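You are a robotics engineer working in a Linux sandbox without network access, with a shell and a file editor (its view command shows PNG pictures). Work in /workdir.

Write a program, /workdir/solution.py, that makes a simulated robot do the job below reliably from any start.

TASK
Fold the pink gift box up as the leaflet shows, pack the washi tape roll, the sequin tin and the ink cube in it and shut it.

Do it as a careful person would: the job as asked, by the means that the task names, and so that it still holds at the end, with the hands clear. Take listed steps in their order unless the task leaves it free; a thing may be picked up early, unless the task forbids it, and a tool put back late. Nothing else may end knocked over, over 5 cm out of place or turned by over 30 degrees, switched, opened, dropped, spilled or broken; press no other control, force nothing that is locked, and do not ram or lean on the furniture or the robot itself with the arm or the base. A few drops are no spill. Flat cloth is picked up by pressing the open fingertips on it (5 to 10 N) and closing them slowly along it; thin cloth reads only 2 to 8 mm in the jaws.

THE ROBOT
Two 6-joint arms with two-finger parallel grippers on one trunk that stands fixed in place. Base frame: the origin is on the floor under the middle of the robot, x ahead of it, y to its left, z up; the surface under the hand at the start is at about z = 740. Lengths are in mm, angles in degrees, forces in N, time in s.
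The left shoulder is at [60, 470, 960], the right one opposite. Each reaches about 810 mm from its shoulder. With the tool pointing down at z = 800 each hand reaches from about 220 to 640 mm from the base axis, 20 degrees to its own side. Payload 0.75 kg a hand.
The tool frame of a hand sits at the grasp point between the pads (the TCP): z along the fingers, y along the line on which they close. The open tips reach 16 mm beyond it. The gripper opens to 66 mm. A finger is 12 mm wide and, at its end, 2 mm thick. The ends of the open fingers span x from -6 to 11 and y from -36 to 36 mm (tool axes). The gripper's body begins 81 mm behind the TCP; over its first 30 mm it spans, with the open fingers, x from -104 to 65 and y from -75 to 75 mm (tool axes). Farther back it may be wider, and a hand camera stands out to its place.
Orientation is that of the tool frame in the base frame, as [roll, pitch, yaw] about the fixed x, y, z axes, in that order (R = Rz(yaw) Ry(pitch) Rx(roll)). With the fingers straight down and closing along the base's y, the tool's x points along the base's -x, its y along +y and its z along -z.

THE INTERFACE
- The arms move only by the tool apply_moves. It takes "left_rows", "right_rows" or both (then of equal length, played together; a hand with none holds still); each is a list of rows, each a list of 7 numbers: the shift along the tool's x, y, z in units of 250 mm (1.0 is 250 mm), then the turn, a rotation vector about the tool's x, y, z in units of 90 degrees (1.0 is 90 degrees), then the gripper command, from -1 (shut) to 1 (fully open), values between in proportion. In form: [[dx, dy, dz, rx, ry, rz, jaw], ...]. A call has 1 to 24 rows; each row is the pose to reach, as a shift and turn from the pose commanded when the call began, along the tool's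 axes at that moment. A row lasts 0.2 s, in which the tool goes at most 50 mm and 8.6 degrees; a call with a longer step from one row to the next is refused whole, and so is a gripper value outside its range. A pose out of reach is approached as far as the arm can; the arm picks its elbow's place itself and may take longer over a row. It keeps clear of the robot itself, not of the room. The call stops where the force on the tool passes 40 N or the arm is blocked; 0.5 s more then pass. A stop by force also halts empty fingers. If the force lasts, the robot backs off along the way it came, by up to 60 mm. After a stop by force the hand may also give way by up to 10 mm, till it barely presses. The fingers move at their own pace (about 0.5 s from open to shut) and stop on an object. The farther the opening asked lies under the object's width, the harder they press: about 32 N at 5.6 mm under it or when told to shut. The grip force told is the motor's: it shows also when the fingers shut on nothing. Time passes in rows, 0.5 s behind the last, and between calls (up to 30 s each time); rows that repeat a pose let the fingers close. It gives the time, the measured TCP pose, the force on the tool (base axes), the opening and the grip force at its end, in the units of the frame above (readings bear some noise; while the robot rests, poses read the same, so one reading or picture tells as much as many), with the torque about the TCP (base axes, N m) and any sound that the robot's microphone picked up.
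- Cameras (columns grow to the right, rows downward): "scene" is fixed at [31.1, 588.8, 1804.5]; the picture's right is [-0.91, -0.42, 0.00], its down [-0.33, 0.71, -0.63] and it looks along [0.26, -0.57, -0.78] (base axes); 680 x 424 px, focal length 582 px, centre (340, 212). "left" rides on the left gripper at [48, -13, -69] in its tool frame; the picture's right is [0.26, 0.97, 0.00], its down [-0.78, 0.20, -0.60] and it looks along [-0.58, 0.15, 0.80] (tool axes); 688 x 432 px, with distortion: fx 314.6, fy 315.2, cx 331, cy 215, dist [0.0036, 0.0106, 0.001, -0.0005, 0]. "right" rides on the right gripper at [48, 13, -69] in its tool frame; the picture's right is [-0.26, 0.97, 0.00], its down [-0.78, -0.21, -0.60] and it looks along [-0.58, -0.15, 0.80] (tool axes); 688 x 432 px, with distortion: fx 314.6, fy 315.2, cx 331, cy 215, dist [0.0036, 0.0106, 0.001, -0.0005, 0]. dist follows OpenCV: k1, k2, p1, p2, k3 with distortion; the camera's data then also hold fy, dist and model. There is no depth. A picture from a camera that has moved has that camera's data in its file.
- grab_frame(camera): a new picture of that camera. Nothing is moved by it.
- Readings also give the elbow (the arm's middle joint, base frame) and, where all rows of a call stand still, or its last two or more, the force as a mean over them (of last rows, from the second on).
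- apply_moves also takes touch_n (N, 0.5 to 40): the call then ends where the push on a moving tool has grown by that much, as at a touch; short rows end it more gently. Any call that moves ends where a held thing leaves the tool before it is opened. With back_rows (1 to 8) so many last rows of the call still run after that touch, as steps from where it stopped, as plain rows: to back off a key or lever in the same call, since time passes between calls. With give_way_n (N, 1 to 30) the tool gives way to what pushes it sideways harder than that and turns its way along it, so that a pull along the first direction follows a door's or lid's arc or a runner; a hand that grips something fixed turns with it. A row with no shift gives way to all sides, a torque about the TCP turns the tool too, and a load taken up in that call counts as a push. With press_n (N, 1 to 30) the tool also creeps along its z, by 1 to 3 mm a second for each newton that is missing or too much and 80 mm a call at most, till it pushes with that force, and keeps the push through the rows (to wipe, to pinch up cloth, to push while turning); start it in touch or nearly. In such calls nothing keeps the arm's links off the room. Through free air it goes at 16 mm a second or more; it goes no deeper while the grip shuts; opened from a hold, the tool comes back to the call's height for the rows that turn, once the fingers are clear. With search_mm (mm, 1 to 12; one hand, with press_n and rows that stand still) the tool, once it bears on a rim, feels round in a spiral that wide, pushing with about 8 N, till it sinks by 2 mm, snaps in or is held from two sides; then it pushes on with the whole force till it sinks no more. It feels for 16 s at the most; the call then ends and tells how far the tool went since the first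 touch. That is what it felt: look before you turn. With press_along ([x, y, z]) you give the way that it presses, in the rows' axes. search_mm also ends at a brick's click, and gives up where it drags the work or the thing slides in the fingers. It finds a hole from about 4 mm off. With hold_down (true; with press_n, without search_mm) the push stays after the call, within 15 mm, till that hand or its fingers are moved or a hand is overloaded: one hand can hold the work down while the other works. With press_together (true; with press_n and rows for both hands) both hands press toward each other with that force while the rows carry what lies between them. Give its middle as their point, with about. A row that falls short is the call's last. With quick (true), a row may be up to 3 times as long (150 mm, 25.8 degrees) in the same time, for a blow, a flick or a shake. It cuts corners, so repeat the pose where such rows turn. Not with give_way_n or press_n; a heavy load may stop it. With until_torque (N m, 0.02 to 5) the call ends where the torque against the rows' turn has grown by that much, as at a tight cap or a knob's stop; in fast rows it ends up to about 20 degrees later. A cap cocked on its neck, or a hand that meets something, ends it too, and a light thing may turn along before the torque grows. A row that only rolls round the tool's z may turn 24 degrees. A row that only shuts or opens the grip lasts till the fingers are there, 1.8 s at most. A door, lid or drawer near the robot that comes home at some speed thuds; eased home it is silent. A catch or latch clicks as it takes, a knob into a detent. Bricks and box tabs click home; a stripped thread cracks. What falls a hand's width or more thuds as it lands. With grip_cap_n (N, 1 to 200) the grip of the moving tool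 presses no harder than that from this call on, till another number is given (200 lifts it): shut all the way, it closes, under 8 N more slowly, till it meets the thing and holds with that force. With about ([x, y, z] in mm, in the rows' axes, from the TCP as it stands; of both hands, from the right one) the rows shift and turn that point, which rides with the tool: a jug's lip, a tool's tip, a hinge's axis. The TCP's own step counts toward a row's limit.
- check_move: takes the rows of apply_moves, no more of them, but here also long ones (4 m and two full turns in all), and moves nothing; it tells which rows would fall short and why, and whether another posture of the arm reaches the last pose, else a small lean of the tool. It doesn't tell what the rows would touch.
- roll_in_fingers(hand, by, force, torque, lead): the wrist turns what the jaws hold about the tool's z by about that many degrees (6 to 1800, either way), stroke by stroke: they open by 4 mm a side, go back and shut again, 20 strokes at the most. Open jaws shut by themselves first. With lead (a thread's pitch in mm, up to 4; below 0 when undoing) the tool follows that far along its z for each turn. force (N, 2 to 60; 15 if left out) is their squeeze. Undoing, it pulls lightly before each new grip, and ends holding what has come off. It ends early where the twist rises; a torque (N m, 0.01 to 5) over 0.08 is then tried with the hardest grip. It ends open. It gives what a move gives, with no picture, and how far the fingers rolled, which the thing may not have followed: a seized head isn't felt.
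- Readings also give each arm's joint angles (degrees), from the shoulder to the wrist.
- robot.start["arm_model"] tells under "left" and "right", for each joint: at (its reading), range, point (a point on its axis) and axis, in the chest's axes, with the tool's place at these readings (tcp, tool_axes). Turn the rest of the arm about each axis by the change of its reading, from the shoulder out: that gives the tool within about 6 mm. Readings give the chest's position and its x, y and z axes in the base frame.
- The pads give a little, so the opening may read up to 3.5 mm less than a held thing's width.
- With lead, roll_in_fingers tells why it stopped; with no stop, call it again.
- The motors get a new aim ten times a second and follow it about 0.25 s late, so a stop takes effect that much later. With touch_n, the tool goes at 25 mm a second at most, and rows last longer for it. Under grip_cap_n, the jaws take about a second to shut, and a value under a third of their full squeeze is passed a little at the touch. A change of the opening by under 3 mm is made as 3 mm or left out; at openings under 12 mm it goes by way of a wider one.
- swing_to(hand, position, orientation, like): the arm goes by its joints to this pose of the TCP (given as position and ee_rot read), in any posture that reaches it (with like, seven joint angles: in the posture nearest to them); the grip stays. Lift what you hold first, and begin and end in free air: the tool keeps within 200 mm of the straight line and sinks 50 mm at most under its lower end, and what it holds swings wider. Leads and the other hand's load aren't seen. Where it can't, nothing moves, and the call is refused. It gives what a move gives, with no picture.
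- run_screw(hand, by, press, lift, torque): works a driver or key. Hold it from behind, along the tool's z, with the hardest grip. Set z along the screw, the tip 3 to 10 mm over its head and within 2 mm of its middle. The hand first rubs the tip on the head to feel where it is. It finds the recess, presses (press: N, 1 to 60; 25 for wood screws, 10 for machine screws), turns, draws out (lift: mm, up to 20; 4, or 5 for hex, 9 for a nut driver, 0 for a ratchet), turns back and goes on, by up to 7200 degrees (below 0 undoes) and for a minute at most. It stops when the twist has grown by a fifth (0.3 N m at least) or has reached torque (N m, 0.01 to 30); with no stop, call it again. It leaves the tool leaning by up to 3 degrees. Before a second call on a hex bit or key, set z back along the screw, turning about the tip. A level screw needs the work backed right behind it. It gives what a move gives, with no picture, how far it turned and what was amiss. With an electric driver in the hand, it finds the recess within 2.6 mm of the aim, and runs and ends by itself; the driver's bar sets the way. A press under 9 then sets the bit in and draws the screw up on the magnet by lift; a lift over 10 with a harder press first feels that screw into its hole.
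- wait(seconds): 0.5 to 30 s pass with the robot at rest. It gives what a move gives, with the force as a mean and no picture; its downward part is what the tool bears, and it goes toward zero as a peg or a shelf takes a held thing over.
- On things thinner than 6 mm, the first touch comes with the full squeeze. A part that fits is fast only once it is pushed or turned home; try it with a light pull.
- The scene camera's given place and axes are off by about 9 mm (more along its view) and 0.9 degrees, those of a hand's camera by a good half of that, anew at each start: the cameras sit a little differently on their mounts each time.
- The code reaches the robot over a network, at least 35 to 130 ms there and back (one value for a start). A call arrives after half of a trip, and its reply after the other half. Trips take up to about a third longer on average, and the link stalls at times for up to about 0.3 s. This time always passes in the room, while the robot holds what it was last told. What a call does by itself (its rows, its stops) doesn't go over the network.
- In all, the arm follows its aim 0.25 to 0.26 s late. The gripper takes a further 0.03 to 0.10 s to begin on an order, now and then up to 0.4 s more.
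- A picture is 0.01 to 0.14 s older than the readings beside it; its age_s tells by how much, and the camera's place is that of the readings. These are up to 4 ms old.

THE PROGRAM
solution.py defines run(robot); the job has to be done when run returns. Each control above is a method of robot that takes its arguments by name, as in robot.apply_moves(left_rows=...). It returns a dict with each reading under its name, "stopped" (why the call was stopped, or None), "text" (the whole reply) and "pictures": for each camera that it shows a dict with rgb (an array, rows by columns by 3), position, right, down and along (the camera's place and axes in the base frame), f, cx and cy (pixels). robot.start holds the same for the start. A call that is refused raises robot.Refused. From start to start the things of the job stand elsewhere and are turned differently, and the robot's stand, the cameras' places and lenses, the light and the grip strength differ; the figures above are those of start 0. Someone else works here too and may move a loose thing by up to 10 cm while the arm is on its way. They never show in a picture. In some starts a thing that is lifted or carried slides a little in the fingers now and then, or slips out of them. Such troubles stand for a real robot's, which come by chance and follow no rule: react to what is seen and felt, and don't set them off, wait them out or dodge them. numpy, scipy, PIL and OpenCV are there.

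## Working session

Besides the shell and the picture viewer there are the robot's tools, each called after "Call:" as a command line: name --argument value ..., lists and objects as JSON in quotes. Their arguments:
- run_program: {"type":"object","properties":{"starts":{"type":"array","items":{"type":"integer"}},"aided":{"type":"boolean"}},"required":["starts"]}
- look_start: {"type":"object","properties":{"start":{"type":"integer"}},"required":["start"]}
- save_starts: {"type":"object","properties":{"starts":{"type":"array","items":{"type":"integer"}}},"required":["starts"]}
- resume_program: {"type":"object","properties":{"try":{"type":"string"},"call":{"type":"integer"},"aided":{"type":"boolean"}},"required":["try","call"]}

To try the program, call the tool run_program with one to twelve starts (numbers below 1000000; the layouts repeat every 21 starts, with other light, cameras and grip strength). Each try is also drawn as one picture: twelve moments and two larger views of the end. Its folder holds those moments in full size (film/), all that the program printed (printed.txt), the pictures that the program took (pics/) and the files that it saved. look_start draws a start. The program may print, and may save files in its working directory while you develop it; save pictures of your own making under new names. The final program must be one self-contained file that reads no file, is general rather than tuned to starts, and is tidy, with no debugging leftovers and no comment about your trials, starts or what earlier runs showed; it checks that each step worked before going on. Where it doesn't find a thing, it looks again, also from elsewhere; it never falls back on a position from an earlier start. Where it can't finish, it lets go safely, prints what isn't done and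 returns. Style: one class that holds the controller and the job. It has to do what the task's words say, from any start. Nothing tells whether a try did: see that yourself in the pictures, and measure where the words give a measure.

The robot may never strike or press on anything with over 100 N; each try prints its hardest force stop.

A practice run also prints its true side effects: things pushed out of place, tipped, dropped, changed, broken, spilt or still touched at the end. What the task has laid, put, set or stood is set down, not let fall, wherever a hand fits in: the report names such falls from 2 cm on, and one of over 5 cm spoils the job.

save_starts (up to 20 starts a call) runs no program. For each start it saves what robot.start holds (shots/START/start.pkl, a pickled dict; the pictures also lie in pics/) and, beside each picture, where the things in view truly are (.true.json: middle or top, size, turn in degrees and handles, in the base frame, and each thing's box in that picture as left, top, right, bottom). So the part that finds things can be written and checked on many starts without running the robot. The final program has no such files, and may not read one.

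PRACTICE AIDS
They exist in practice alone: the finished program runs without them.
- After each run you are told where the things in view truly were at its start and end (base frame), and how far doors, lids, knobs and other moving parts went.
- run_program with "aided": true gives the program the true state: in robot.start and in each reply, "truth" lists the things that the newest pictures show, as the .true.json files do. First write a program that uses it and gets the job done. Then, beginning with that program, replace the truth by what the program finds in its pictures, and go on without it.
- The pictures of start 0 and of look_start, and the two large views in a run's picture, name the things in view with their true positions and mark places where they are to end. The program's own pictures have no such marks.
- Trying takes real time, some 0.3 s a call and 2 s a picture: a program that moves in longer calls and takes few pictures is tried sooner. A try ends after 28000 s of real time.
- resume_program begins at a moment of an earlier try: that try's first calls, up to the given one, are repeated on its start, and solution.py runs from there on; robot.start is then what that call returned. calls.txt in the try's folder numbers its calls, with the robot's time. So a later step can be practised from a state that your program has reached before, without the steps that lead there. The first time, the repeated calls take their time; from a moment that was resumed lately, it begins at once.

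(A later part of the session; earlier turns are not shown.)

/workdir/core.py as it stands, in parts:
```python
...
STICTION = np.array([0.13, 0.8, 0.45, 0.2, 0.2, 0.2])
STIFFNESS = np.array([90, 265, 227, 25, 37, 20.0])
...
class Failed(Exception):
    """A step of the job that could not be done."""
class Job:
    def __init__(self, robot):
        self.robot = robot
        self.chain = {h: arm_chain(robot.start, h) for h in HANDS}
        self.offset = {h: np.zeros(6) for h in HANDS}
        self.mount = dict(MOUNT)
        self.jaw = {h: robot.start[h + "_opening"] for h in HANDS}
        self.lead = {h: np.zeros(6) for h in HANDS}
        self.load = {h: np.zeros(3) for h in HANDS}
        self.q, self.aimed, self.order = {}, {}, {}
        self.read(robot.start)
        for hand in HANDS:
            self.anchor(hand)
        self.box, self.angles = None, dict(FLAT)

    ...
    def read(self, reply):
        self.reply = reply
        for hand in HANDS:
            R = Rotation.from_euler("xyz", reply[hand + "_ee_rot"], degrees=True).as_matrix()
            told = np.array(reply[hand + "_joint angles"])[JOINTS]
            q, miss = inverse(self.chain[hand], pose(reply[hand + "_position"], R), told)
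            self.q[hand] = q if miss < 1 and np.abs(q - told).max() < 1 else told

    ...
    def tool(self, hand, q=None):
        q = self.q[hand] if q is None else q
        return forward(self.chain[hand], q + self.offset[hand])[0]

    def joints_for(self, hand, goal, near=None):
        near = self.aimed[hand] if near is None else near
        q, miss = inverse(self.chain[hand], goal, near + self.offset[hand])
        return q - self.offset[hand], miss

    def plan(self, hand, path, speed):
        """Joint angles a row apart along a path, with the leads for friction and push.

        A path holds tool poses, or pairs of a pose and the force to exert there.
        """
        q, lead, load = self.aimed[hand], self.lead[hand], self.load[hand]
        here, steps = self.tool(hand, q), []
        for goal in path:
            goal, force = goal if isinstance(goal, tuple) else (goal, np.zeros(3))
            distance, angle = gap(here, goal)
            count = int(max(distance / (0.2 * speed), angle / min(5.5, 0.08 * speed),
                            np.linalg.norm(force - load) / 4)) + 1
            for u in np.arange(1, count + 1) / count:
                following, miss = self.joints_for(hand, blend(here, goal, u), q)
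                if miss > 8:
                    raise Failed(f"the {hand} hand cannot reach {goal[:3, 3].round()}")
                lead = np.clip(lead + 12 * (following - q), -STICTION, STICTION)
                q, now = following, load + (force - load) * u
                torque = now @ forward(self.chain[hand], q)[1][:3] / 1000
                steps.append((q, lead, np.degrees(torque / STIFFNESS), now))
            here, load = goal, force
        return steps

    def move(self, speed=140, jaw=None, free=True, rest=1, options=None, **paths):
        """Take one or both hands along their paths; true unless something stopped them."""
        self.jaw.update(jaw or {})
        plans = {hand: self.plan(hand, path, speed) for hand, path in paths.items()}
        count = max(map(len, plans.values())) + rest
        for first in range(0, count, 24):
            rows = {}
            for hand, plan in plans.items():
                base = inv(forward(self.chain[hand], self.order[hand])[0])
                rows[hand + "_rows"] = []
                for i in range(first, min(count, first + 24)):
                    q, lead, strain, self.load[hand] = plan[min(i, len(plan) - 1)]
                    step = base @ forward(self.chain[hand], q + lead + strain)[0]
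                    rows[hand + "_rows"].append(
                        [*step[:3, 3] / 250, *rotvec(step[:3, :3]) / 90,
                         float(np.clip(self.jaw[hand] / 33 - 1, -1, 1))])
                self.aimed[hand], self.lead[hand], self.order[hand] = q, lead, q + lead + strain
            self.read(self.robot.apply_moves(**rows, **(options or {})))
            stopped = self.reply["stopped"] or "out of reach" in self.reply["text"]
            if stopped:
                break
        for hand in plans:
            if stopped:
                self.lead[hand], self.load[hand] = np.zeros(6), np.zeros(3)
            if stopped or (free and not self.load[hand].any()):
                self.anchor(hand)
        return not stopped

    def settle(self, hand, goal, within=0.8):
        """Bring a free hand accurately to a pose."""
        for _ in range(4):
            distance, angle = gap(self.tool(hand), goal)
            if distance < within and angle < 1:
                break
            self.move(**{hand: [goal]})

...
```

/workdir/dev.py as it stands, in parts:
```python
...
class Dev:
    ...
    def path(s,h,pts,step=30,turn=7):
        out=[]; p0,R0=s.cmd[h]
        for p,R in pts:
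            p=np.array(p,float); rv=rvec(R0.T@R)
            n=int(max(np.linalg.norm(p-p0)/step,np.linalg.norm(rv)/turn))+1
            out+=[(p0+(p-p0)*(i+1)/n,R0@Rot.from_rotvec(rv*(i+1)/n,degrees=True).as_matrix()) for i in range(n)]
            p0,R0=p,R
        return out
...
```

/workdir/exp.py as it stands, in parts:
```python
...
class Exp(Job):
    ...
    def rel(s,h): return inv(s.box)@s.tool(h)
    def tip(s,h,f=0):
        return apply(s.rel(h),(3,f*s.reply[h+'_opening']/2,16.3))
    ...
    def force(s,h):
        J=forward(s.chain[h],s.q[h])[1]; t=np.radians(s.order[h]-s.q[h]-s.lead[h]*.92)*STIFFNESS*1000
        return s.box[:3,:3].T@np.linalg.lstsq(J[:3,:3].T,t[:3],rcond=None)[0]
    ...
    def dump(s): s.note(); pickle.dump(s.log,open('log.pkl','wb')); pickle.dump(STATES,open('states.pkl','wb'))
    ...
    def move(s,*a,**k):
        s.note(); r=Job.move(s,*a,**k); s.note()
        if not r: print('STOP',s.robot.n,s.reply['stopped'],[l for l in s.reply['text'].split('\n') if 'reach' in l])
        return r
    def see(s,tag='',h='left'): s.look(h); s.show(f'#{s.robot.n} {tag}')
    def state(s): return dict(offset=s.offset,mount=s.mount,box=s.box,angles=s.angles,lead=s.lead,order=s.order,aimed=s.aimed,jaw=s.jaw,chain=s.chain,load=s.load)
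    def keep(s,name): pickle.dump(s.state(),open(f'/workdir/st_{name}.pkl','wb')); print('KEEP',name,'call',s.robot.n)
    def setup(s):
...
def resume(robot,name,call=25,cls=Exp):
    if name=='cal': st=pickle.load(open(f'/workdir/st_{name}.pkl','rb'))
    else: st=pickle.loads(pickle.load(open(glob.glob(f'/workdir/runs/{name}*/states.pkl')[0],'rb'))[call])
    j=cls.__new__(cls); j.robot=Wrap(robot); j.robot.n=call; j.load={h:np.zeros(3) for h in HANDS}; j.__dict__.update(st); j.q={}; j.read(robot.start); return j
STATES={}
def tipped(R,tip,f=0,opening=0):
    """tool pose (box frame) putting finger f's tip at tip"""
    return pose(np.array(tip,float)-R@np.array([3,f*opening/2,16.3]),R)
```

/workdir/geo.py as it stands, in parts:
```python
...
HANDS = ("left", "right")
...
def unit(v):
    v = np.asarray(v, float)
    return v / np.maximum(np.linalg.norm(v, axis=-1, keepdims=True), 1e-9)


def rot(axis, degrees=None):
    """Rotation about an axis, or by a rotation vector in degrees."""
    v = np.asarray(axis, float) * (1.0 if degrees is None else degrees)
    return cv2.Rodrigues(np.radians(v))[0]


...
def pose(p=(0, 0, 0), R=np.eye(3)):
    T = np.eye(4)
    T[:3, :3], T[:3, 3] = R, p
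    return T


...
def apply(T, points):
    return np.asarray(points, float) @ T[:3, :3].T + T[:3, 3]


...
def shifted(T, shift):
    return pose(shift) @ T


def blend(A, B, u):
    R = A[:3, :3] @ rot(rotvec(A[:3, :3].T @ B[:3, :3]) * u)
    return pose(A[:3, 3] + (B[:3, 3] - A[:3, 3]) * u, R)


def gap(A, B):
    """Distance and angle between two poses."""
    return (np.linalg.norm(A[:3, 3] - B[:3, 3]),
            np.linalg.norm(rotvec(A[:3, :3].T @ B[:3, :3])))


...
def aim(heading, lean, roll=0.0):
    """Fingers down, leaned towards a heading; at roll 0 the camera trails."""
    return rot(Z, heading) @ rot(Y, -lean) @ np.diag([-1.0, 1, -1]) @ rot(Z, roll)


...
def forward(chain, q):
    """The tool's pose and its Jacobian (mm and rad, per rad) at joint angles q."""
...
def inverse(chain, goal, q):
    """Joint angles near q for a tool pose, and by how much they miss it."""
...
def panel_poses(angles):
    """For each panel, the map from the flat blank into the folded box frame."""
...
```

```bash
cd /workdir
cat >> exp.py <<'E'
def along(d,flip):
    """tool axes in flat panel coords: z along d, y = flip*normal"""
    z=unit(np.r_[d,0]); y=flip*Z; return np.transpose([np.cross(y,z),y,z])
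def fold(**k):
    return panel_poses({**FLAT,**{n.replace('_',' '):a for n,a in k.items()}})
def corner(R,opening=66):
    """tool coords of the lower finger's lowest tip corner (inner face), and its height when the finger touches the table"""
    f=-np.sign(R[2,1]); x=8 if R[2,0]<0 else -2
    return np.array([x,f*opening/2,16.3]),abs(R[2,1])*1.6
def put(R,c,p): return pose(np.array(p,float)-R@c,R)
E
cat > solution.py <<'E'
import sys; sys.path.insert(0,'/workdir')
from exp import *
def run(robot):
    j=resume(robot,'cal')
    try: go(j)
    finally: j.dump()
def go(j):
    B=j.box; b=B[:3,:3]
    j.move(right=[pose((330,-260,900),aim(50,40))])
    R=aim(-85,35)
    H=B@tipped(R,(25,10,6.0))
    hold=lambda h:(H,b@(-h,0,-20))
    j.move(left=[shifted(H,70*Z),shifted(H,10*Z)],jaw={'left':66})
    j.move(left=[hold(0)],speed=40)
    G=along((1,1),1)
    if G[2,0]>0 or (fold(near_side=55)['near side'][:3,:3]@G)[2,0]>0: G=along((1,1),-1)
    R=fold(near_side=55)['near side'][:3,:3]@G; print(R)
    c,z0=corner(R); print(c,z0)
    P=lambda x,z,y=0:B@put(R,c,(x,y,z))
    say=lambda t:print(t,'tip',apply(j.rel('right'),c),'F',j.force('right'),'hold',j.tip('left'),end=' ')
    j.move(right=[P(-136,60,-20),P(-134,12)],jaw={'right':66})
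    j.move(right=[(P(-132,z0),-2*Z)],speed=40); say('down'); j.see(h='right')
    def A(a,N=12,a0=0,dz=0):
        c,s=np.cos(np.radians(a)),np.sin(np.radians(a)); T=np.clip((a-a0)/3.2,0,6)
        return P(-81.5-45*c,z0+dz+45*s),b@(N*c+T*s,0,T*c-N*s)
    j.move(right=[A(0)],left=[hold(7)],speed=40); say('push'); j.see(h='right')
    for L in ((8,16),(24,),(32,),(40,)):
        j.move(right=[A(a) for a in L],speed=60); say(L); j.see(h='right')
    j.move(right=[A(40,0,40),P(-135,35)],left=[hold(0)],speed=60); j.see('released','right')
    j.move(right=[P(-134,10)],speed=60)
    j.move(right=[(P(-132,z0),-2*Z)],speed=40)
    j.move(right=[(P(-122,z0),b@(6,0,-2))],left=[hold(3)],speed=40); say('under'); j.see(h='right')
    for L in ((15,),(25,),(35,),(45,)):
        j.move(right=[A(a,6,5,-4) for a in L],speed=60); say(L); j.see(h='right')
E
```

```text
(no output)
```

Call:
resume_program --try "006_start3" --call 25 --aided true

```text
start 3: the program crashed; ended at 65 s after 3 calls; force stops 0; side effects: gift box is still touched; picture: runs/015_start3/film.png
truly, at the start (base frame, mm): pink gift box middle [416.0, 35.0, 741.0], turned 179.0 degrees; washi tape roll middle [380.0, -333.0, 750.0], turned -89.0 degrees; pink gift box inside top [416.0, 33.0, 743.0], turned 179.0 degrees; sequin tin middle [453.0, -317.0, 750.0], turned -84.0 degrees; ink cube middle [537.0, -336.0, 750.0], turned -82.0 degrees; pink gift box right side middle [312.0, 37.0, 741.0], turned to 0.0 degrees (shut 90.0, open 0.0); price board middle [409.0, -487.0, 777.0], turned -90.0 degrees; ball nut middle [329.0, -455.0, 752.0], turned -90.0 degrees; pink gift box right front ear middle [314.0, 134.0, 741.0], turned to -0.0 degrees (shut 90.0, open 0.0);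 pink gift box lid flap middle [411.0, -233.0, 741.0], turned to 0.0 degrees (shut 90.0, open 0.0); pink gift box front wall middle [418.0, 129.0, 741.0], turned to -0.0 degrees (shut 90.0, open 0.0); pink gift box right back ear middle [310.0, -57.0, 741.0], turned to 0.0 degrees (shut 90.0, open 0.0); header sign middle [489.0, -487.0, 779.0], turned -90.0 degrees; pink gift box wall top middle [419.0, 155.0, 741.0], turned to -0.0 degrees (shut 90.0, open 0.0); pink gift box back wall middle [414.0, -59.0, 741.0], turned to -0.0 degrees (shut 90.0, open 0.0); stand post middle [574.0, -452.0, 835.0], turned -90.0 degrees
truly, at the end (base frame, mm): pink gift box middle [416.0, 35.0, 741.0], turned 179.0 degrees; washi tape roll middle [380.0, -333.0, 750.0], turned -89.0 degrees; sequin tin middle [453.0, -317.0, 750.0], turned -84.0 degrees; ink cube middle [537.0, -336.0, 750.0], turned -82.0 degrees; pink gift box front wall middle [418.0, 129.0, 741.0], turned to 0.0 degrees (shut 90.0, open 0.0); pink gift box left side middle [520.0, 33.0, 741.0], turned to 0.0 degrees (shut 90.0, open 0.0); pink gift box wall top middle [419.0, 155.0, 742.0], turned to -0.0 degrees (shut 90.0, open 0.0); pink gift box back wall middle [414.0, -59.0, 741.0], turned to 0.0 degrees (shut 90.0, open 0.0); pink gift box left front ear middle [522.0, 130.0, 742.0], turned to 0.0 degrees (shut 90.0, open 0.0); pink gift box right side middle [312.0, 37.0, 741.0], turned to 0.0 degrees (shut 90.0, open 0.0); pink gift box inner wall middle [419.0, 181.0, 742.0], turned to -0.0 degrees (shut 90.0, open 0.0); pink gift box left back ear middle [518.0, -61.0, 741.0], turned to 0.0 degrees (shut 90.0, open 0.0); pink gift box right front ear middle [314.0, 134.0, 742.0], turned to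 0.0 degrees (shut 90.0, open 0.0); pink gift box right back ear middle [310.0, -57.0, 741.0], turned to 0.0 degrees (shut 90.0, open 0.0); pink gift box lid flap middle [411.0, -233.0, 742.0], turned to -0.0 degrees (shut 90.0, open 0.0); pink gift box right lid wing middle [318.0, -149.0, 742.0], turned to -0.0 degrees (shut 90.0, open 0.0)
truly, parts that move: pink gift box right side turns from 90 (shut) to 0 (open) degrees: 0 at the start, 0 to 0 on the way, 0 at the end; pink gift box right front ear turns from 90 (shut) to 0 (open) degrees: -0 at the start, -0 to -0 on the way, 0 at the end; pink gift box lid flap turns from 90 (shut) to 0 (open) degrees: 0 at the start, 0 to 0 on the way, -0 at the end; pink gift box front wall turns from 90 (shut) to 0 (open) degrees: -0 at the start, -0 to -0 on the way, 0 at the end; pink gift box right back ear turns from 90 (shut) to 0 (open) degrees: 0 at the start, 0 to 0 on the way, 0 at the end; pink gift box wall top turns from 90 (shut) to 0 (open) degrees: -0 at the start, -0 to -0 on the way, -0 at the end; pink gift box back wall turns from 90 (shut) to 0 (open) degrees: -0 at the start, -0 to -0 on the way, 0 at the end; pink gift box right lid wing turns from 90 (shut) to 0 (open) degrees: 0 at the start, 0 to 0 on the way, -0 at the end
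[[ 0.4 -0.8  0.4]
 [-0.7  0.   0.7]
 [-0.6 -0.6 -0.6]]
[ 8.  33.  16.3] 0.9177222981616739
Traceback (most recent call last):
  File "solution.py", line 5, in run
    try: go(j)
         ~~^^^
  File "solution.py", line 21, in go
    j.move(right=[P(-136,60,-20),P(-134,12)],jaw={'right':66})
    ~~~~~~^^^^^^^^^^^^^^^^^^^^^^^^^^^^^^^^^^^^^^^^^^^^^^^^^^^^
  File "/workdir/exp.py", line 21, in move
    s.note(); r=Job.move(s,*a,**k); s.note()
                ~~~~~~~~^^^^^^^^^^
  File "/workdir/core.py", line 77, in move
    plans = {hand: self.plan(hand, path, speed) for hand, path in paths.items()}
                   ~~~~~~~~~^^^^^^^^^^^^^^^^^^^
  File "/workdir/core.py", line 66, in plan
    raise Failed(f"the {hand} hand cannot reach {goal[:3, 3].round()}")
core.Failed: the right hand cannot reach [303.   8. 833.]
```

```bash
cd /workdir && cat > off.py <<'E'
from exp import *
st=pickle.load(open('/workdir/st_cal.pkl','rb'))
CH=st['chain']
def seed(h,T):
    d=T[:3,3]-200*T[:3,2]-CH[h]['points'][0]
    return d
def ik(h,T,near=None,all=False):
    out=[]
    for q0 in ([near] if near is not None else [np.array([55,30,55,a,b,c],float) for a,b in ((0,60),(70,50),(-70,50),(0,-30)) for c in (0,90,-90)]):
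        q,m=inverse(CH[h],T,q0)
        if m<.5 and not any(np.abs(q-o).max()<2 for o in out): out.append(q)
    return out
if __name__=='__main__':
    for h in HANDS: print(CH[h]['limits'].T,CH[h]['at'],st['aimed'][h]); print(CH[h]['points'],CH[h]['axes'])
    B=st['box']
    for fl in (1,-1):
      for a in (55,80,109):
        R=fold(near_side=a)['near side']@pose((-110,0,1.5),along((1,1),fl))
        print(fl,a,R[2,0].round(2),ik('right',B@R))
E
python off.py
```

```text
[[-172. -101.   19. -172. -102. -172.]
 [ 172.   67.  175.  172.  123.  172.]] [55.1 32.2 49.5  0.  99.5 54.9] [ 32.4 -14.  121.5   2.8  57.3  -8.8]
[[  60.1  470.1  911.9]
 [  60.1  470.1  960. ]
 [ 180.2  297.7 1182.3]
 [ 293.3  135.3 1211.3]
 [ 349.8   54.1 1225.9]
 [ 348.7   55.8 1121.1]] [[ 0.   0.  -1. ]
 [ 0.8  0.6  0. ]
 [ 0.8  0.6  0. ]
 [-0.6  0.8 -0.1]
 [ 0.8  0.6  0. ]
 [ 0.  -0.   1. ]]
[[-172. -101.   19. -172. -102. -172.]
 [ 172.   67.  175.  172.  123.  172.]] [ 24.8  -7.  106.5   0.   81.2  24.5] [ 31.8 -14.2 122.1   5.4  57.6  -9.1]
[[  60.1 -469.9  912. ]
 [  60.1 -469.9  960. ]
 [  80.7 -460.4 1265. ]
 [ 259.8 -377.8 1231.8]
 [ 349.3 -336.4 1215.2]
 [ 348.1 -336.9 1110.5]] [[ 0.   0.   1. ]
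 [-0.4  0.9  0. ]
 [-0.4  0.9  0. ]
 [ 0.9  0.4 -0.2]
 [-0.4  0.9  0. ]
 [-0.  -0.  -1. ]]
1 55 0.58 [array([ 63.6,  43.5, 105.1,  10. , -23.5, 128.9]), array([  63.6,   43.5,  105.1, -169.9,   23.5,  -51.2])]
1 80 0.7 [array([ 55.6,  42.8,  97.6, 103. ,  16.8,  45.8]), array([  55.5,   42.8,   97.6,  -77.1,  -16.8, -134.1])]
1 109 0.67 [array([47.2, 50.5, 82.2, 69.9, 43. , 94.1]), array([  47.2,   50.5,   82.1, -110.2,  -43. ,  -85.9])]
-1 55 -0.58 [array([ 63.6,  43.5, 105.1,  10.3, -23.4, -51.4]), array([  63.7,   43.5,  105.1, -169.7,   23.4,  128.6])]
-1 80 -0.7 [array([  55.6,   42.8,   97.6,  102.7,   16.7, -133.9]), array([ 55.6,  42.8,  97.5, -77.3, -16.7,  46.2])]
-1 109 -0.67 [array([ 47.2,  50.5,  82.1,  69.7,  43. , -85.7]), array([  47.2,   50.5,   82.1, -110.3,  -43. ,   94.3])]
```

```bash
cd /workdir
python - <<'E'
s=open('core.py').read()
a=s.index('    def plan('); b=s.index('    def move(')
s=s[:a]+'''    def posture(self, hand, *path):
        """Joint angles for the first pose of a path from which the rest follows most easily."""
        now, best = self.aimed[hand], (np.inf, None)
        q, miss = self.joints_for(hand, path[0], np.array([55, 30, 70, 0, 40, 0.0]))
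        for flip in (0, 180, -180):
            for turn in (0, 360, -360):
                start = q * [1, 1, 1, 1, -1 if flip else 1, 1] + [0, 0, 0, flip, 0, turn - flip]
                if np.abs(start).max() > 200:
                    continue
                start, miss = self.joints_for(hand, path[0], start)
                cost, last = 0.3 * np.abs(start - now).sum() + abs(start[3]), start
                for a, b in zip(path, path[1:]):
                    for u in np.linspace(0, 1, int(gap(a, b)[1] / 8) + 3)[1:]:
                        following, off = self.joints_for(hand, blend(a, b, u), last)
                        cost, miss = cost + np.abs(following - last).sum(), max(miss, off)
                        last = following
                if miss < 3 and cost < best[0]:
                    best = (cost, start)
        if best[1] is None:
            raise Failed(f"the {hand} hand cannot reach {path[0][:3, 3].round()}")
        return best[1]

    def plan(self, hand, path, speed):
        """Joint angles a row apart along a path, with the leads for friction and push.

        A path holds tool poses, pairs of a pose and the force to exert there, or
        joint angles to swing to.
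        """
        q, lead, load = self.aimed[hand], self.lead[hand], self.load[hand]
        steps = []
        for goal in path:
            goal, force = goal if isinstance(goal, tuple) else (goal, np.zeros(3))
            first, here, swing = q, self.tool(hand, q), goal.ndim == 1
            u, stride = 0.0, 1.0
            while u < 1:
                v = min(1.0, u + stride)
                following, miss = ((first + (goal - first) * v, 0) if swing else
                                   self.joints_for(hand, blend(here, goal, v), q))
                distance, angle = gap(self.tool(hand, q), self.tool(hand, following))
                excess = max(distance / (0.2 * speed), angle / min(6.5, 0.08 * speed),
                             np.abs(following - q).max() / 10,
                             np.linalg.norm(force - load) * (v - u) / 4)
                if excess > 1 and v - u > 0.004:
                    stride = (v - u) / min(excess * 1.05, 4)
                    continue
                if miss > 8 or excess > 1.2:
                    raise Failed(f"the {hand} hand cannot reach {goal[:3, 3].round()}")
                lead = np.clip(lead + 12 * (following - q), -STICTION, STICTION)
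                q, u, now = following, v, load + (force - load) * v
                torque = now @ forward(self.chain[hand], q)[1][:3] / 1000
                steps.append((q, lead, np.degrees(torque / STIFFNESS), now))
                stride *= min(2, 0.95 / max(excess, 0.1))
            load = force
        return steps

'''+s[b:]
open('core.py','w').write(s)
s=open('solution.py').read()
s=s.replace("j.move(right=[P(-136,60,-20),P(-134,12)],jaw={'right':66})","""q=j.posture('right',P(-136,60,-20),P(-134,12)); print(q)
    j.move(right=[q],jaw={'right':66}); print(j.q['right'])
    j.move(right=[P(-134,12)]); print(j.q['right'])""")
open('solution.py','w').write(s)
E
```

```text
(no output)
```

Call:
resume_program --try "006_start3" --call 25 --aided true

```text
start 3: the program ran to its end; ended at 88 s after 31 calls; force stops 0; side effects: gift box is still touched; picture: runs/016_start3/film.png
truly, at the start (base frame, mm): pink gift box middle [416.0, 35.0, 741.0], turned 179.0 degrees; washi tape roll middle [380.0, -333.0, 750.0], turned -89.0 degrees; pink gift box inside top [416.0, 33.0, 743.0], turned 179.0 degrees; sequin tin middle [453.0, -317.0, 750.0], turned -84.0 degrees; ink cube middle [537.0, -336.0, 750.0], turned -82.0 degrees; pink gift box right side middle [312.0, 37.0, 741.0], turned to 0.0 degrees (shut 90.0, open 0.0); price board middle [409.0, -487.0, 777.0], turned -90.0 degrees; ball nut middle [329.0, -455.0, 752.0], turned -90.0 degrees; pink gift box right front ear middle [314.0, 134.0, 741.0], turned to -0.0 degrees (shut 90.0, open 0.0); pink gift box lid flap middle [411.0, -233.0, 741.0], turned to 0.0 degrees (shut 90.0, open 0.0); pink gift box front wall middle [418.0, 129.0, 741.0], turned to -0.0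 degrees (shut 90.0, open 0.0); pink gift box right back ear middle [310.0, -57.0, 741.0], turned to 0.0 degrees (shut 90.0, open 0.0); header sign middle [489.0, -487.0, 779.0], turned -90.0 degrees; pink gift box wall top middle [419.0, 155.0, 741.0], turned to -0.0 degrees (shut 90.0, open 0.0); pink gift box back wall middle [414.0, -59.0, 741.0], turned to -0.0 degrees (shut 90.0, open 0.0); stand post middle [574.0, -452.0, 835.0], turned -90.0 degrees
truly, at the end (base frame, mm): pink gift box middle [415.0, 36.0, 741.0], turned 178.0 degrees; washi tape roll middle [380.0, -333.0, 750.0], turned -89.0 degrees; pink gift box inside top [415.0, 34.0, 743.0], turned 178.0 degrees; sequin tin middle [453.0, -317.0, 750.0], turned -84.0 degrees; ink cube middle [537.0, -336.0, 750.0], turned -82.0 degrees; pink gift box right side middle [311.0, 39.0, 742.0], turned to 0.3 degrees (shut 90.0, open 0.0); pink gift box front wall middle [417.0, 130.0, 741.0], turned to 0.0 degrees (shut 90.0, open 0.0); pink gift box left side middle [519.0, 33.0, 741.0], turned to 0.1 degrees (shut 90.0, open 0.0); pink gift box right back ear middle [309.0, -55.0, 742.0], turned to 0.1 degrees (shut 90.0, open 0.0); pink gift box wall top middle [418.0, 156.0, 742.0], turned to -0.0 degrees (shut 90.0, open 0.0); pink gift box left front ear middle [521.0, 130.0, 742.0], turned to 0.0 degrees (shut 90.0, open 0.0); pink gift box back wall middle [412.0, -58.0, 741.0], turned to 0.1 degrees (shut 90.0, open 0.0); pink gift box inner wall middle [419.0, 182.0, 742.0], turned to -0.0 degrees (shut 90.0, open 0.0); pink gift box right front ear middle [314.0, 136.0, 742.0], turned to 0.0 degrees (shut 90.0, open 0.0); pink gift box left back ear middle [516.0, -60.0, 742.0], turned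 to 0.1 degrees (shut 90.0, open 0.0); pink gift box right lid wing middle [316.0, -147.0, 742.0], turned to -0.0 degrees (shut 90.0, open 0.0)
truly, parts that move: pink gift box right side turns from 90 (shut) to 0 (open) degrees: 0 at the start, 0 to 0.3 on the way, 0.3 at the end; pink gift box right front ear turns from 90 (shut) to 0 (open) degrees: -0 at the start, -0 to -0 on the way, 0 at the end; pink gift box lid flap turns from 90 (shut) to 0 (open) degrees: 0 at the start, 0 to 0 on the way, -0 at the end; pink gift box front wall turns from 90 (shut) to 0 (open) degrees: -0 at the start, -0 to -0 on the way, 0 at the end; pink gift box right back ear turns from 90 (shut) to 0 (open) degrees: 0 at the start, 0 to 0.1 on the way, 0.1 at the end; pink gift box wall top turns from 90 (shut) to 0 (open) degrees: -0 at the start, -0 to -0 on the way, -0 at the end; pink gift box back wall turns from 90 (shut) to 0 (open) degrees: -0 at the start, -0 to 0.1 on the way, 0.1 at the end; pink gift box right lid wing turns from 90 (shut) to 0 (open) degrees: 0 at the start, 0 to 0 on the way, -0 at the end
[[ 0.4 -0.8  0.4]
 [-0.7  0.   0.7]
 [-0.6 -0.6 -0.6]]
[ 8.  33.  16.3] 0.9177222981616739
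[ 64.8  29.3 115.1  17.5 -18.7 -55.4]
[ 64.8  29.4 114.8  17.8 -18.3 -56.6]
[ 65.4  39.  109.4  16.7 -22.7 -54.2]
down tip [-132.4   -0.9    1.5] F [ 1.8  4.1 -6.2] hold [24.3 12.4  6.3] #32  TRUTH [([416.0, 35.0, 741.0], -1.0, 0)] {}
push tip [-127.     1.7    2. ] F [12.8  0.2 -0. ] hold [23.8 13.6  6.4] #34  TRUTH [([416.0, 36.0, 741.0], -1.0, 0)] {}
(8, 16) tip [-76.8 -18.7  20.9] F [ 2.9  8.8 -2.4] hold [23.5 13.7  6.3] #36  TRUTH [([415.0, 36.0, 741.0], -1.0, 0)] {}
(24,) tip [-79.7 -15.3  27. ] F [ 4.2  6.7 -2. ] hold [23.4 13.7  6.4] #38  TRUTH [([415.0, 36.0, 741.0], -1.0, 0)] {}
(32,) tip [-76.5 -14.4  31.4] F [0.2 0.4 0.7] hold [23.3 13.8  6.4] #40  TRUTH [([415.0, 36.0, 741.0], -2.0, 0)] {}
(40,) tip [-75.8 -16.3  31.7] F [-0.1  0.   1.4] hold [23.  13.6  6.4] #42  TRUTH [([415.0, 36.0, 741.0], -2.0, 0)] {}
#44 released TRUTH [([415.0, 36.0, 741.0], -2.0, 0)] {}
under tip [-127.6    2.5    1.8] F [ 8.2  1.2 -4.6] hold [23.2 13.5  6.3] #48  TRUTH [([415.0, 36.0, 741.0], -2.0, 0)] {}
(15,) tip [-104.5   -6.    12.8] F [0.4 0.6 0.9] hold [23.  13.4  6.2] #50  TRUTH [([415.0, 36.0, 741.0], -2.0, 0)] {}
(25,) tip [-94.1  -6.2  25.2] F [ 1.5  3.5 -0. ] hold [23.  13.4  6.2] #52  TRUTH [([415.0, 36.0, 741.0], -2.0, 0)] {}
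(35,) tip [-89.2  -5.9  31.3] F [-1.3 -1.6  2. ] hold [22.9 13.4  6.2] #54  TRUTH [([415.0, 36.0, 741.0], -2.0, 0)] {}
(45,) tip [-85.6  -7.5  33.9] F [-1.7 -2.7  2.8] hold [22.9 13.4  6.2] #56  TRUTH [([415.0, 36.0, 741.0], -2.0, 0)] {}
```

```bash
cd /workdir
cat > solution.py <<'E'
import sys; sys.path.insert(0,'/workdir')
from exp import *
def run(robot):
    j=resume(robot,'cal')
    try: go(j)
    finally: j.dump()
def go(j):
    B=j.box; b=B[:3,:3]
    j.move(right=[pose((300,-260,900),aim(50,20))])
    R=aim(-95,38)
    H=B@tipped(R,(35,10,6.0))
    hold=lambda h:(H,b@(-h,0,-20))
    j.move(left=[shifted(H,70*Z),shifted(H,10*Z)],jaw={'left':66})
    j.move(left=[hold(0)],speed=40)
    Rf=lambda cant,phi=0:rot(Y,-cant)@aim(90,phi,180)
    R=Rf(12); f=-np.sign(R[2,1]); c=np.array([3,f*33,16.3]); print(R)
    z0=.4
    P=lambda x,z,y=-25,R=R:B@put(R,c,(x,y,z))
    say=lambda t:print(t,'tip',apply(j.rel('right'),c),'F',j.force('right'),end=' ')
    q=j.posture('right',P(-136,60,-40),P(-134,12)); print(q)
    j.move(right=[q,P(-134,12)],jaw={'right':66})
    j.move(right=[(P(-132,z0),-2*Z)],speed=40); say('down'); j.see(h='right')
    def A(a,N=10,a0=0,dz=0,R=R):
        c,s=np.cos(np.radians(a)),np.sin(np.radians(a)); T=np.clip((a-a0)/3.2,0,6)
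        return P(-81.5-46*c,z0+dz+46*s,R=R),b@(N*c+T*s,0,T*c-N*s)
    j.move(right=[A(0)],left=[hold(6)],speed=40); say('push'); j.see(h='right')
    for L in ((8,16),(24,),(32,),(40,)):
        j.move(right=[A(a) for a in L],speed=60); say(L); j.see(h='right')
    j.move(right=[A(40,0,40),P(-135,35)],left=[hold(0)],speed=60); j.see('released','right')
    R=Rf(25)
    j.move(right=[P(-135,10,R=R)],speed=60)
    j.move(right=[(P(-133,z0+1,R=R),-1*Z)],speed=40)
    j.move(right=[A(5,5,5,-3,R)],left=[hold(3)],speed=40); say('under'); j.see(h='right')
    for L in ((15,),(25,),(35,),(45,),(60,)):
        j.move(right=[A(a,4,5,-6,R) for a in L],speed=60); say(L); j.see(h='right')
E
```

```text
(no output)
```

Call:
resume_program --try "006_start3" --call 25 --aided true

```text
start 3: the program crashed; ended at 81 s after 19 calls; force stops 0; side effects: gift box is still touched; picture: runs/017_start3/film.png
truly, at the start (base frame, mm): pink gift box middle [416.0, 35.0, 741.0], turned 179.0 degrees; washi tape roll middle [380.0, -333.0, 750.0], turned -89.0 degrees; pink gift box inside top [416.0, 33.0, 743.0], turned 179.0 degrees; sequin tin middle [453.0, -317.0, 750.0], turned -84.0 degrees; ink cube middle [537.0, -336.0, 750.0], turned -82.0 degrees; pink gift box right side middle [312.0, 37.0, 741.0], turned to 0.0 degrees (shut 90.0, open 0.0); price board middle [409.0, -487.0, 777.0], turned -90.0 degrees; ball nut middle [329.0, -455.0, 752.0], turned -90.0 degrees; pink gift box right front ear middle [314.0, 134.0, 741.0], turned to -0.0 degrees (shut 90.0, open 0.0); pink gift box lid flap middle [411.0, -233.0, 741.0], turned to 0.0 degrees (shut 90.0, open 0.0); pink gift box front wall middle [418.0, 129.0, 741.0], turned to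 -0.0 degrees (shut 90.0, open 0.0); pink gift box right back ear middle [310.0, -57.0, 741.0], turned to 0.0 degrees (shut 90.0, open 0.0); header sign middle [489.0, -487.0, 779.0], turned -90.0 degrees; pink gift box wall top middle [419.0, 155.0, 741.0], turned to -0.0 degrees (shut 90.0, open 0.0); pink gift box back wall middle [414.0, -59.0, 741.0], turned to -0.0 degrees (shut 90.0, open 0.0); stand post middle [574.0, -452.0, 835.0], turned -90.0 degrees
truly, at the end (base frame, mm): pink gift box middle [416.0, 35.0, 741.0], turned 179.0 degrees; washi tape roll middle [380.0, -333.0, 750.0], turned -89.0 degrees; pink gift box inside top [416.0, 34.0, 743.0], turned 179.0 degrees; sequin tin middle [453.0, -317.0, 750.0], turned -84.0 degrees; ink cube middle [537.0, -336.0, 750.0], turned -82.0 degrees; pink gift box right side middle [312.0, 38.0, 741.0], turned to 0.0 degrees (shut 90.0, open 0.0); pink gift box left side middle [520.0, 33.0, 741.0], turned to 0.1 degrees (shut 90.0, open 0.0); pink gift box right back ear middle [310.0, -56.0, 741.0], turned to 0.1 degrees (shut 90.0, open 0.0); pink gift box front wall middle [418.0, 130.0, 741.0], turned to 0.0 degrees (shut 90.0, open 0.0); pink gift box left front ear middle [522.0, 130.0, 742.0], turned to 0.0 degrees (shut 90.0, open 0.0); pink gift box wall top middle [418.0, 156.0, 742.0], turned to -0.0 degrees (shut 90.0, open 0.0); pink gift box back wall middle [414.0, -59.0, 741.0], turned to 0.1 degrees (shut 90.0, open 0.0); pink gift box left back ear middle [518.0, -60.0, 741.0], turned to 0.1 degrees (shut 90.0, open 0.0); pink gift box inner wall middle [419.0, 181.0, 742.0], turned to -0.0 degrees (shut 90.0, open 0.0); pink gift box right front ear middle [314.0, 134.0, 742.0], turned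 to 0.0 degrees (shut 90.0, open 0.0); pink gift box right lid wing middle [318.0, -149.0, 742.0], turned to -0.0 degrees (shut 90.0, open 0.0)
truly, parts that move: pink gift box right side turns from 90 (shut) to 0 (open) degrees: 0 at the start, 0 to 10.6 on the way, 0 at the end; pink gift box right front ear turns from 90 (shut) to 0 (open) degrees: -0 at the start, -0 to -0 on the way, 0 at the end; pink gift box lid flap turns from 90 (shut) to 0 (open) degrees: 0 at the start, 0 to 0 on the way, 0 at the end; pink gift box front wall turns from 90 (shut) to 0 (open) degrees: -0 at the start, -0 to -0 on the way, 0 at the end; pink gift box right back ear turns from 90 (shut) to 0 (open) degrees: 0 at the start, 0 to 0.1 on the way, 0.1 at the end; pink gift box wall top turns from 90 (shut) to 0 (open) degrees: -0 at the start, -0 to -0 on the way, -0 at the end; pink gift box back wall turns from 90 (shut) to 0 (open) degrees: -0 at the start, -0 to 0.1 on the way, 0.1 at the end; pink gift box right lid wing turns from 90 (shut) to 0 (open) degrees: 0 at the start, 0 to 0 on the way, -0 at the end
[[-0.   1.   0.2]
 [ 1.   0.   0. ]
 [-0.   0.2 -1. ]]
[ 65.1  40.1  76.2 -10.8  60.2 163.1]
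down tip [-133.   -27.3    0.3] F [-0.9 -1.1 -1.8] #32  TRUTH [([416.0, 35.0, 741.0], -1.0, 0)] {}
push tip [-125.6  -27.6    0.6] F [12.   3.2 -2.5] #34  TRUTH [([416.0, 35.0, 741.0], -1.0, 0)] {}
(8, 16) tip [-125.   -27.1    8.4] F [10.1 -4.1  8.4] #36  TRUTH [([416.0, 35.0, 741.0], -1.0, 0)] {'right side': 10.6}
(24,) tip [-73.4 -43.2  25.5] F [-0.8  3.8 -0.8] #38  TRUTH [([416.0, 35.0, 741.0], -1.0, 0)] {}
(32,) tip [-76.7 -39.8  29.1] F [-0.6 -0.4  0.9] #40  TRUTH [([416.0, 35.0, 741.0], -1.0, 0)] {}
(40,) tip [-74.1 -41.6  29.8] F [ 3.6  6.  -1.4] #42  TRUTH [([416.0, 35.0, 741.0], -1.0, 0)] {}
#44 released TRUTH [([416.0, 35.0, 741.0], -1.0, 0)] {}
Traceback (most recent call last):
  File "solution.py", line 5, in run
    try: go(j)
         ~~^^^
  File "solution.py", line 31, in go
    j.move(right=[P(-135,10,R=R)],speed=60)
    ~~~~~~^^^^^^^^^^^^^^^^^^^^^^^^^^^^^^^^^
  File "/workdir/exp.py", line 21, in move
    s.note(); r=Job.move(s,*a,**k); s.note()
                ~~~~~~~~^^^^^^^^^^
  File "/workdir/core.py", line 109, in move
    plans = {hand: self.plan(hand, path, speed) for hand, path in paths.items()}
                   ~~~~~~~~~^^^^^^^^^^^^^^^^^^^
  File "/workdir/core.py", line 97, in plan
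    raise Failed(f"the {hand} hand cannot reach {goal[:3, 3].round()}")
core.Failed: the right hand cannot reach [310.   5. 779.]
```

```bash
cd /workdir && cat > solution.py <<'E'
import sys; sys.path.insert(0,'/workdir')
from exp import *
def run(robot):
    j=resume(robot,'cal')
    try: go(j)
    finally: j.dump()
def go(j):
    B=j.box; b=B[:3,:3]
    j.move(right=[pose((300,-260,900),aim(50,20))])
    R=aim(-95,38)
    H=B@tipped(R,(35,-5,6.0))
    hold=lambda h:(H,b@(-h,0,-24))
    j.move(left=[shifted(H,70*Z),shifted(H,10*Z)],jaw={'left':66})
    j.move(left=[hold(0)],speed=40)
    Rf=lambda cant,phi=0:rot(Y,-cant)@aim(90,phi,0)
    R=Rf(18); f=-np.sign(R[2,1]); c=np.array([3,f*33,16.3])
    z0=.6
    P=lambda x,z,y=-25,R=R:B@put(R,c,(x,y,z))
    say=lambda t:print(t,'tip',apply(j.rel('right'),c),'F',j.force('right'),end=' ')
    q=j.posture('right',P(-136,60,-40),P(-134,12)); print(q)
    j.move(right=[q,P(-134,12)],jaw={'right':66})
    j.move(right=[(P(-130,z0),-8*Z)],speed=40); say('down'); j.see(h='right')
    def A(a,N=18,a0=0,dz=0,R=R):
        c,s=np.cos(np.radians(a)),np.sin(np.radians(a)); T=np.clip((a-a0)/2.4,0,8)
        return P(-81.5-44*c,z0+dz+44*s,R=R),b@(N*c+T*s,0,T*c-N*s)
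    j.move(right=[(A(0)[0],b@(20,0,-7))],left=[hold(10)],speed=40); say('push'); j.see(h='right')
    for L in ((0,8,16),(22,),(28,),(34,),(40,)):
        j.move(right=[A(a) for a in L],speed=60); say(L); j.see(h='right')
    j.move(right=[A(40,0,40),P(-135,35)],left=[hold(0)],speed=60); j.see('released','right')
    R=Rf(25)
    j.move(right=[P(-135,10,R=R)],speed=60)
    j.move(right=[(P(-133,z0+1,R=R),-1*Z)],speed=40)
    j.move(right=[A(5,5,5,-3,R)],left=[hold(3)],speed=40); say('under'); j.see(h='right')
    for L in ((15,),(25,),(35,),(45,),(60,)):
        j.move(right=[A(a,5,5,-6,R) for a in L],speed=60); say(L); j.see(h='right')
E
```

```text
(no output)
```

Call:
resume_program --try "006_start3" --call 25 --aided true

```text
start 3: the program ran to its end; ended at 92 s after 34 calls; force stops 0; side effects: none; picture: runs/018_start3/film.png
truly, at the start (base frame, mm): pink gift box middle [416.0, 35.0, 741.0], turned 179.0 degrees; washi tape roll middle [380.0, -333.0, 750.0], turned -89.0 degrees; pink gift box inside top [416.0, 33.0, 743.0], turned 179.0 degrees; sequin tin middle [453.0, -317.0, 750.0], turned -84.0 degrees; ink cube middle [537.0, -336.0, 750.0], turned -82.0 degrees; pink gift box right side middle [312.0, 37.0, 741.0], turned to 0.0 degrees (shut 90.0, open 0.0); price board middle [409.0, -487.0, 777.0], turned -90.0 degrees; ball nut middle [329.0, -455.0, 752.0], turned -90.0 degrees; pink gift box right front ear middle [314.0, 134.0, 741.0], turned to -0.0 degrees (shut 90.0, open 0.0); pink gift box lid flap middle [411.0, -233.0, 741.0], turned to 0.0 degrees (shut 90.0, open 0.0); pink gift box front wall middle [418.0, 129.0, 741.0], turned to -0.0 degrees (shut 90.0, open 0.0); pink gift box right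 back ear middle [310.0, -57.0, 741.0], turned to 0.0 degrees (shut 90.0, open 0.0); header sign middle [489.0, -487.0, 779.0], turned -90.0 degrees; pink gift box wall top middle [419.0, 155.0, 741.0], turned to -0.0 degrees (shut 90.0, open 0.0); pink gift box back wall middle [414.0, -59.0, 741.0], turned to -0.0 degrees (shut 90.0, open 0.0); stand post middle [574.0, -452.0, 835.0], turned -90.0 degrees
truly, at the end (base frame, mm): pink gift box middle [438.0, 48.0, 742.0], turned 176.0 degrees; washi tape roll middle [380.0, -333.0, 750.0], turned -89.0 degrees; pink gift box inside top [438.0, 46.0, 743.0], turned 176.0 degrees; sequin tin middle [453.0, -317.0, 750.0], turned -84.0 degrees; ink cube middle [537.0, -336.0, 750.0], turned -82.0 degrees; pink gift box left side middle [542.0, 41.0, 742.0], turned to 0.1 degrees (shut 90.0, open 0.0); pink gift box right back ear middle [328.0, -39.0, 742.0], turned to 0.1 degrees (shut 90.0, open 0.0); pink gift box right side middle [334.0, 54.0, 742.0], turned to -0.0 degrees (shut 90.0, open 0.0); pink gift box front wall middle [444.0, 142.0, 742.0], turned to 0.0 degrees (shut 90.0, open 0.0); pink gift box back wall middle [432.0, -46.0, 742.0], turned to -0.0 degrees (shut 90.0, open 0.0); pink gift box left front ear middle [548.0, 138.0, 742.0], turned to 0.0 degrees (shut 90.0, open 0.0); pink gift box wall top middle [445.0, 168.0, 742.0], turned to -0.0 degrees (shut 90.0, open 0.0); pink gift box left back ear middle [536.0, -52.0, 742.0], turned to 0.1 degrees (shut 90.0, open 0.0); pink gift box inner wall middle [447.0, 193.0, 742.0], turned to -0.0 degrees (shut 90.0, open 0.0); pink gift box right lid wing middle [333.0, -132.0, 742.0], turned to 0.0 degrees (shut 90.0, open 0.0); pink gift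 box lid middle [427.0, -135.0, 742.0], turned to -0.0 degrees (shut 90.0, open 0.0)
truly, parts that move: pink gift box right side turns from 90 (shut) to 0 (open) degrees: 0 at the start, 0 to 7.8 on the way, -0 at the end; pink gift box right front ear turns from 90 (shut) to 0 (open) degrees: -0 at the start, -0 to -0 on the way, 0 at the end; pink gift box lid flap turns from 90 (shut) to 0 (open) degrees: 0 at the start, 0 to 0 on the way, 0 at the end; pink gift box front wall turns from 90 (shut) to 0 (open) degrees: -0 at the start, -0 to -0 on the way, 0 at the end; pink gift box right back ear turns from 90 (shut) to 0 (open) degrees: 0 at the start, 0 to 0.1 on the way, 0.1 at the end; pink gift box wall top turns from 90 (shut) to 0 (open) degrees: -0 at the start, -0 to -0 on the way, -0 at the end; pink gift box back wall turns from 90 (shut) to 0 (open) degrees: -0 at the start, -0 to 0.1 on the way, -0 at the end; pink gift box right lid wing turns from 90 (shut) to 0 (open) degrees: 0 at the start, 0 to 0 on the way, 0 at the end
[ 67.7  39.8  77.3 -18.   58.7 -10.4]
down tip [-133.   -27.7    0.5] F [  2.1   4.1 -11.4] #31  TRUTH [([416.0, 35.0, 741.0], -1.0, 0)] {}
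push tip [-128.6  -26.     0.7] F [ 27.    7.1 -11.4] #33  TRUTH [([414.0, 38.0, 741.0], -2.0, 0)] {}
(0, 8, 16) tip [-126.5  -24.8    6.5] F [23.8  1.3  6.2] #35  TRUTH [([415.0, 39.0, 741.0], -2.0, 0)] {'right side': 7.8}
STOP 36 stopped in row 2 (right hand): the arm was blocked (hand on something outside); the commanded pose is now the measured one []
(22,) tip [-123.3  -25.1   10. ] F [0. 0. 0.] #37  TRUTH [([417.0, 39.0, 741.0], -2.0, 0)] {}
(28,) tip [-50.7 -51.5  25.7] F [-5.4 -8.5  7.7] #39  TRUTH [([417.0, 39.0, 741.0], -2.0, 0)] {}
(34,) tip [-50.5 -51.7  27.3] F [-0.7 -2.6  3.6] #41  TRUTH [([417.0, 39.0, 741.0], -2.0, 0)] {}
(40,) tip [-50.7 -53.5  28.3] F [1.5 0.1 1.8] #43  TRUTH [([416.0, 39.0, 741.0], -2.0, 0)] {}
#45 released TRUTH [([436.0, 48.0, 741.0], -4.0, 0)] {}
under tip [-106.7  -31.4    3.7] F [ 0.9  3.1 -2.5] #49  TRUTH [([438.0, 48.0, 742.0], -4.0, 0)] {}
(15,) tip [-99.4 -28.7  12.9] F [ -8.  -14.1   9.5] #51  TRUTH [([438.0, 48.0, 742.0], -4.0, 0)] {}
(25,) tip [-86.8 -30.7  25.4] F [-4.  -4.9  3.6] #53  TRUTH [([438.0, 48.0, 742.0], -4.0, 0)] {}
(35,) tip [-82.4 -33.2  28.7] F [-2.5 -3.7  4. ] #55  TRUTH [([438.0, 48.0, 742.0], -4.0, 0)] {}
(45,) tip [-76.5 -34.7  34.4] F [-2.1 -3.   2.3] #57  TRUTH [([438.0, 48.0, 742.0], -4.0, 0)] {}
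(60,) tip [-67.2 -37.2  39.4] F [-0.6  0.2 -0.6] #59  TRUTH [([438.0, 48.0, 742.0], -4.0, 0)] {}
```

```bash
cd /workdir
python - <<'E'
s=open('core.py').read()
s=s.replace("self.load = {h: np.zeros(3) for h in HANDS}","self.load = {h: np.zeros(6) for h in HANDS}")
s=s.replace("goal, force = goal if isinstance(goal, tuple) else (goal, np.zeros(3))","goal, force = goal if isinstance(goal, tuple) else (goal, np.zeros(6))\n            force = np.r_[force, 0, 0, 0][:6]")
s=s.replace("np.linalg.norm(force - load) * (v - u) / 4)","np.linalg.norm((force - load)[:3]) * (v - u) / 4)")
s=s.replace("torque = now @ forward(self.chain[hand], q)[1][:3] / 1000","torque = now @ forward(self.chain[hand], q)[1] / 1000")
s=s.replace("self.lead[hand], self.load[hand] = np.zeros(6), np.zeros(3)","self.lead[hand], self.load[hand] = np.zeros(6), np.zeros(6)")
open('core.py','w').write(s)
s=open('exp.py').read()
s=s.replace("j.load={h:np.zeros(3) for h in HANDS}; j.__dict__.update(st);","j.load={h:np.zeros(6) for h in HANDS}; j.__dict__.update(st); j.load={h:np.r_[j.load[h],0,0,0][:6] for h in HANDS};")
open('exp.py','w').write(s)
E
cat > solution.py <<'E'
import sys; sys.path.insert(0,'/workdir')
from exp import *
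def run(robot):
    j=resume(robot,'cal')
    try: go(j)
    finally: j.dump()
def go(j):
    B=j.box; b=B[:3,:3]; h='left'
    j.move(right=[pose((300,-260,900),aim(50,20))])
    R0=aim(-90,0); f=np.sign(R0[0,1])   # finger A is on the +X side
    def T(a,o=None,z=0):
        A=np.array([-75,20,3+z]); E=np.array([-81.5-45*np.cos(np.radians(a)),20,1.5+45*np.sin(np.radians(a))+z])
        d=E-A; R=rot(Y,np.degrees(np.arctan2(d[2],-d[0])))@R0
        return B@put(R,np.array([3,f*(o or np.linalg.norm(d))/2,16.3]),A)
    def W(a,P=20,o=None):
        t=T(a,o); lift=min(a/2.2,9)
        A=apply(B,(-75,20,3))
        return t,np.r_[-P*Z,np.cross(A-t[:3,3],-P*Z)+b@Y*lift*45]
    def say(t): print(t,'A',j.tip(h,f),'B',j.tip(h,-f),'op',j.reply[h+'_opening'],j.reply[h+'_grip_force'],'F',j.force(h),end=' '); j.see(h='right')
    q=j.posture(h,T(0,60,60),T(0,60),T(50)); print(q)
    j.move(left=[q,T(0,60,8)],jaw={h:60})
    j.settle(h,T(0,60,4))
    j.move(left=[W(0,20,60)],speed=40); say('down')
    j.move(left=[W(0,20)],jaw={h:0},rest=6,options=dict(grip_cap_n=13)); say('shut')
    for a in (10,20,28,36,44,52):
        j.move(left=[W(a)],speed=70); say(a)
    j.move(left=[T(52)],jaw={h:66},rest=3); j.move(left=[shifted(T(52),40*Z)]); say('off')
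E
```

```text
(no output)
```

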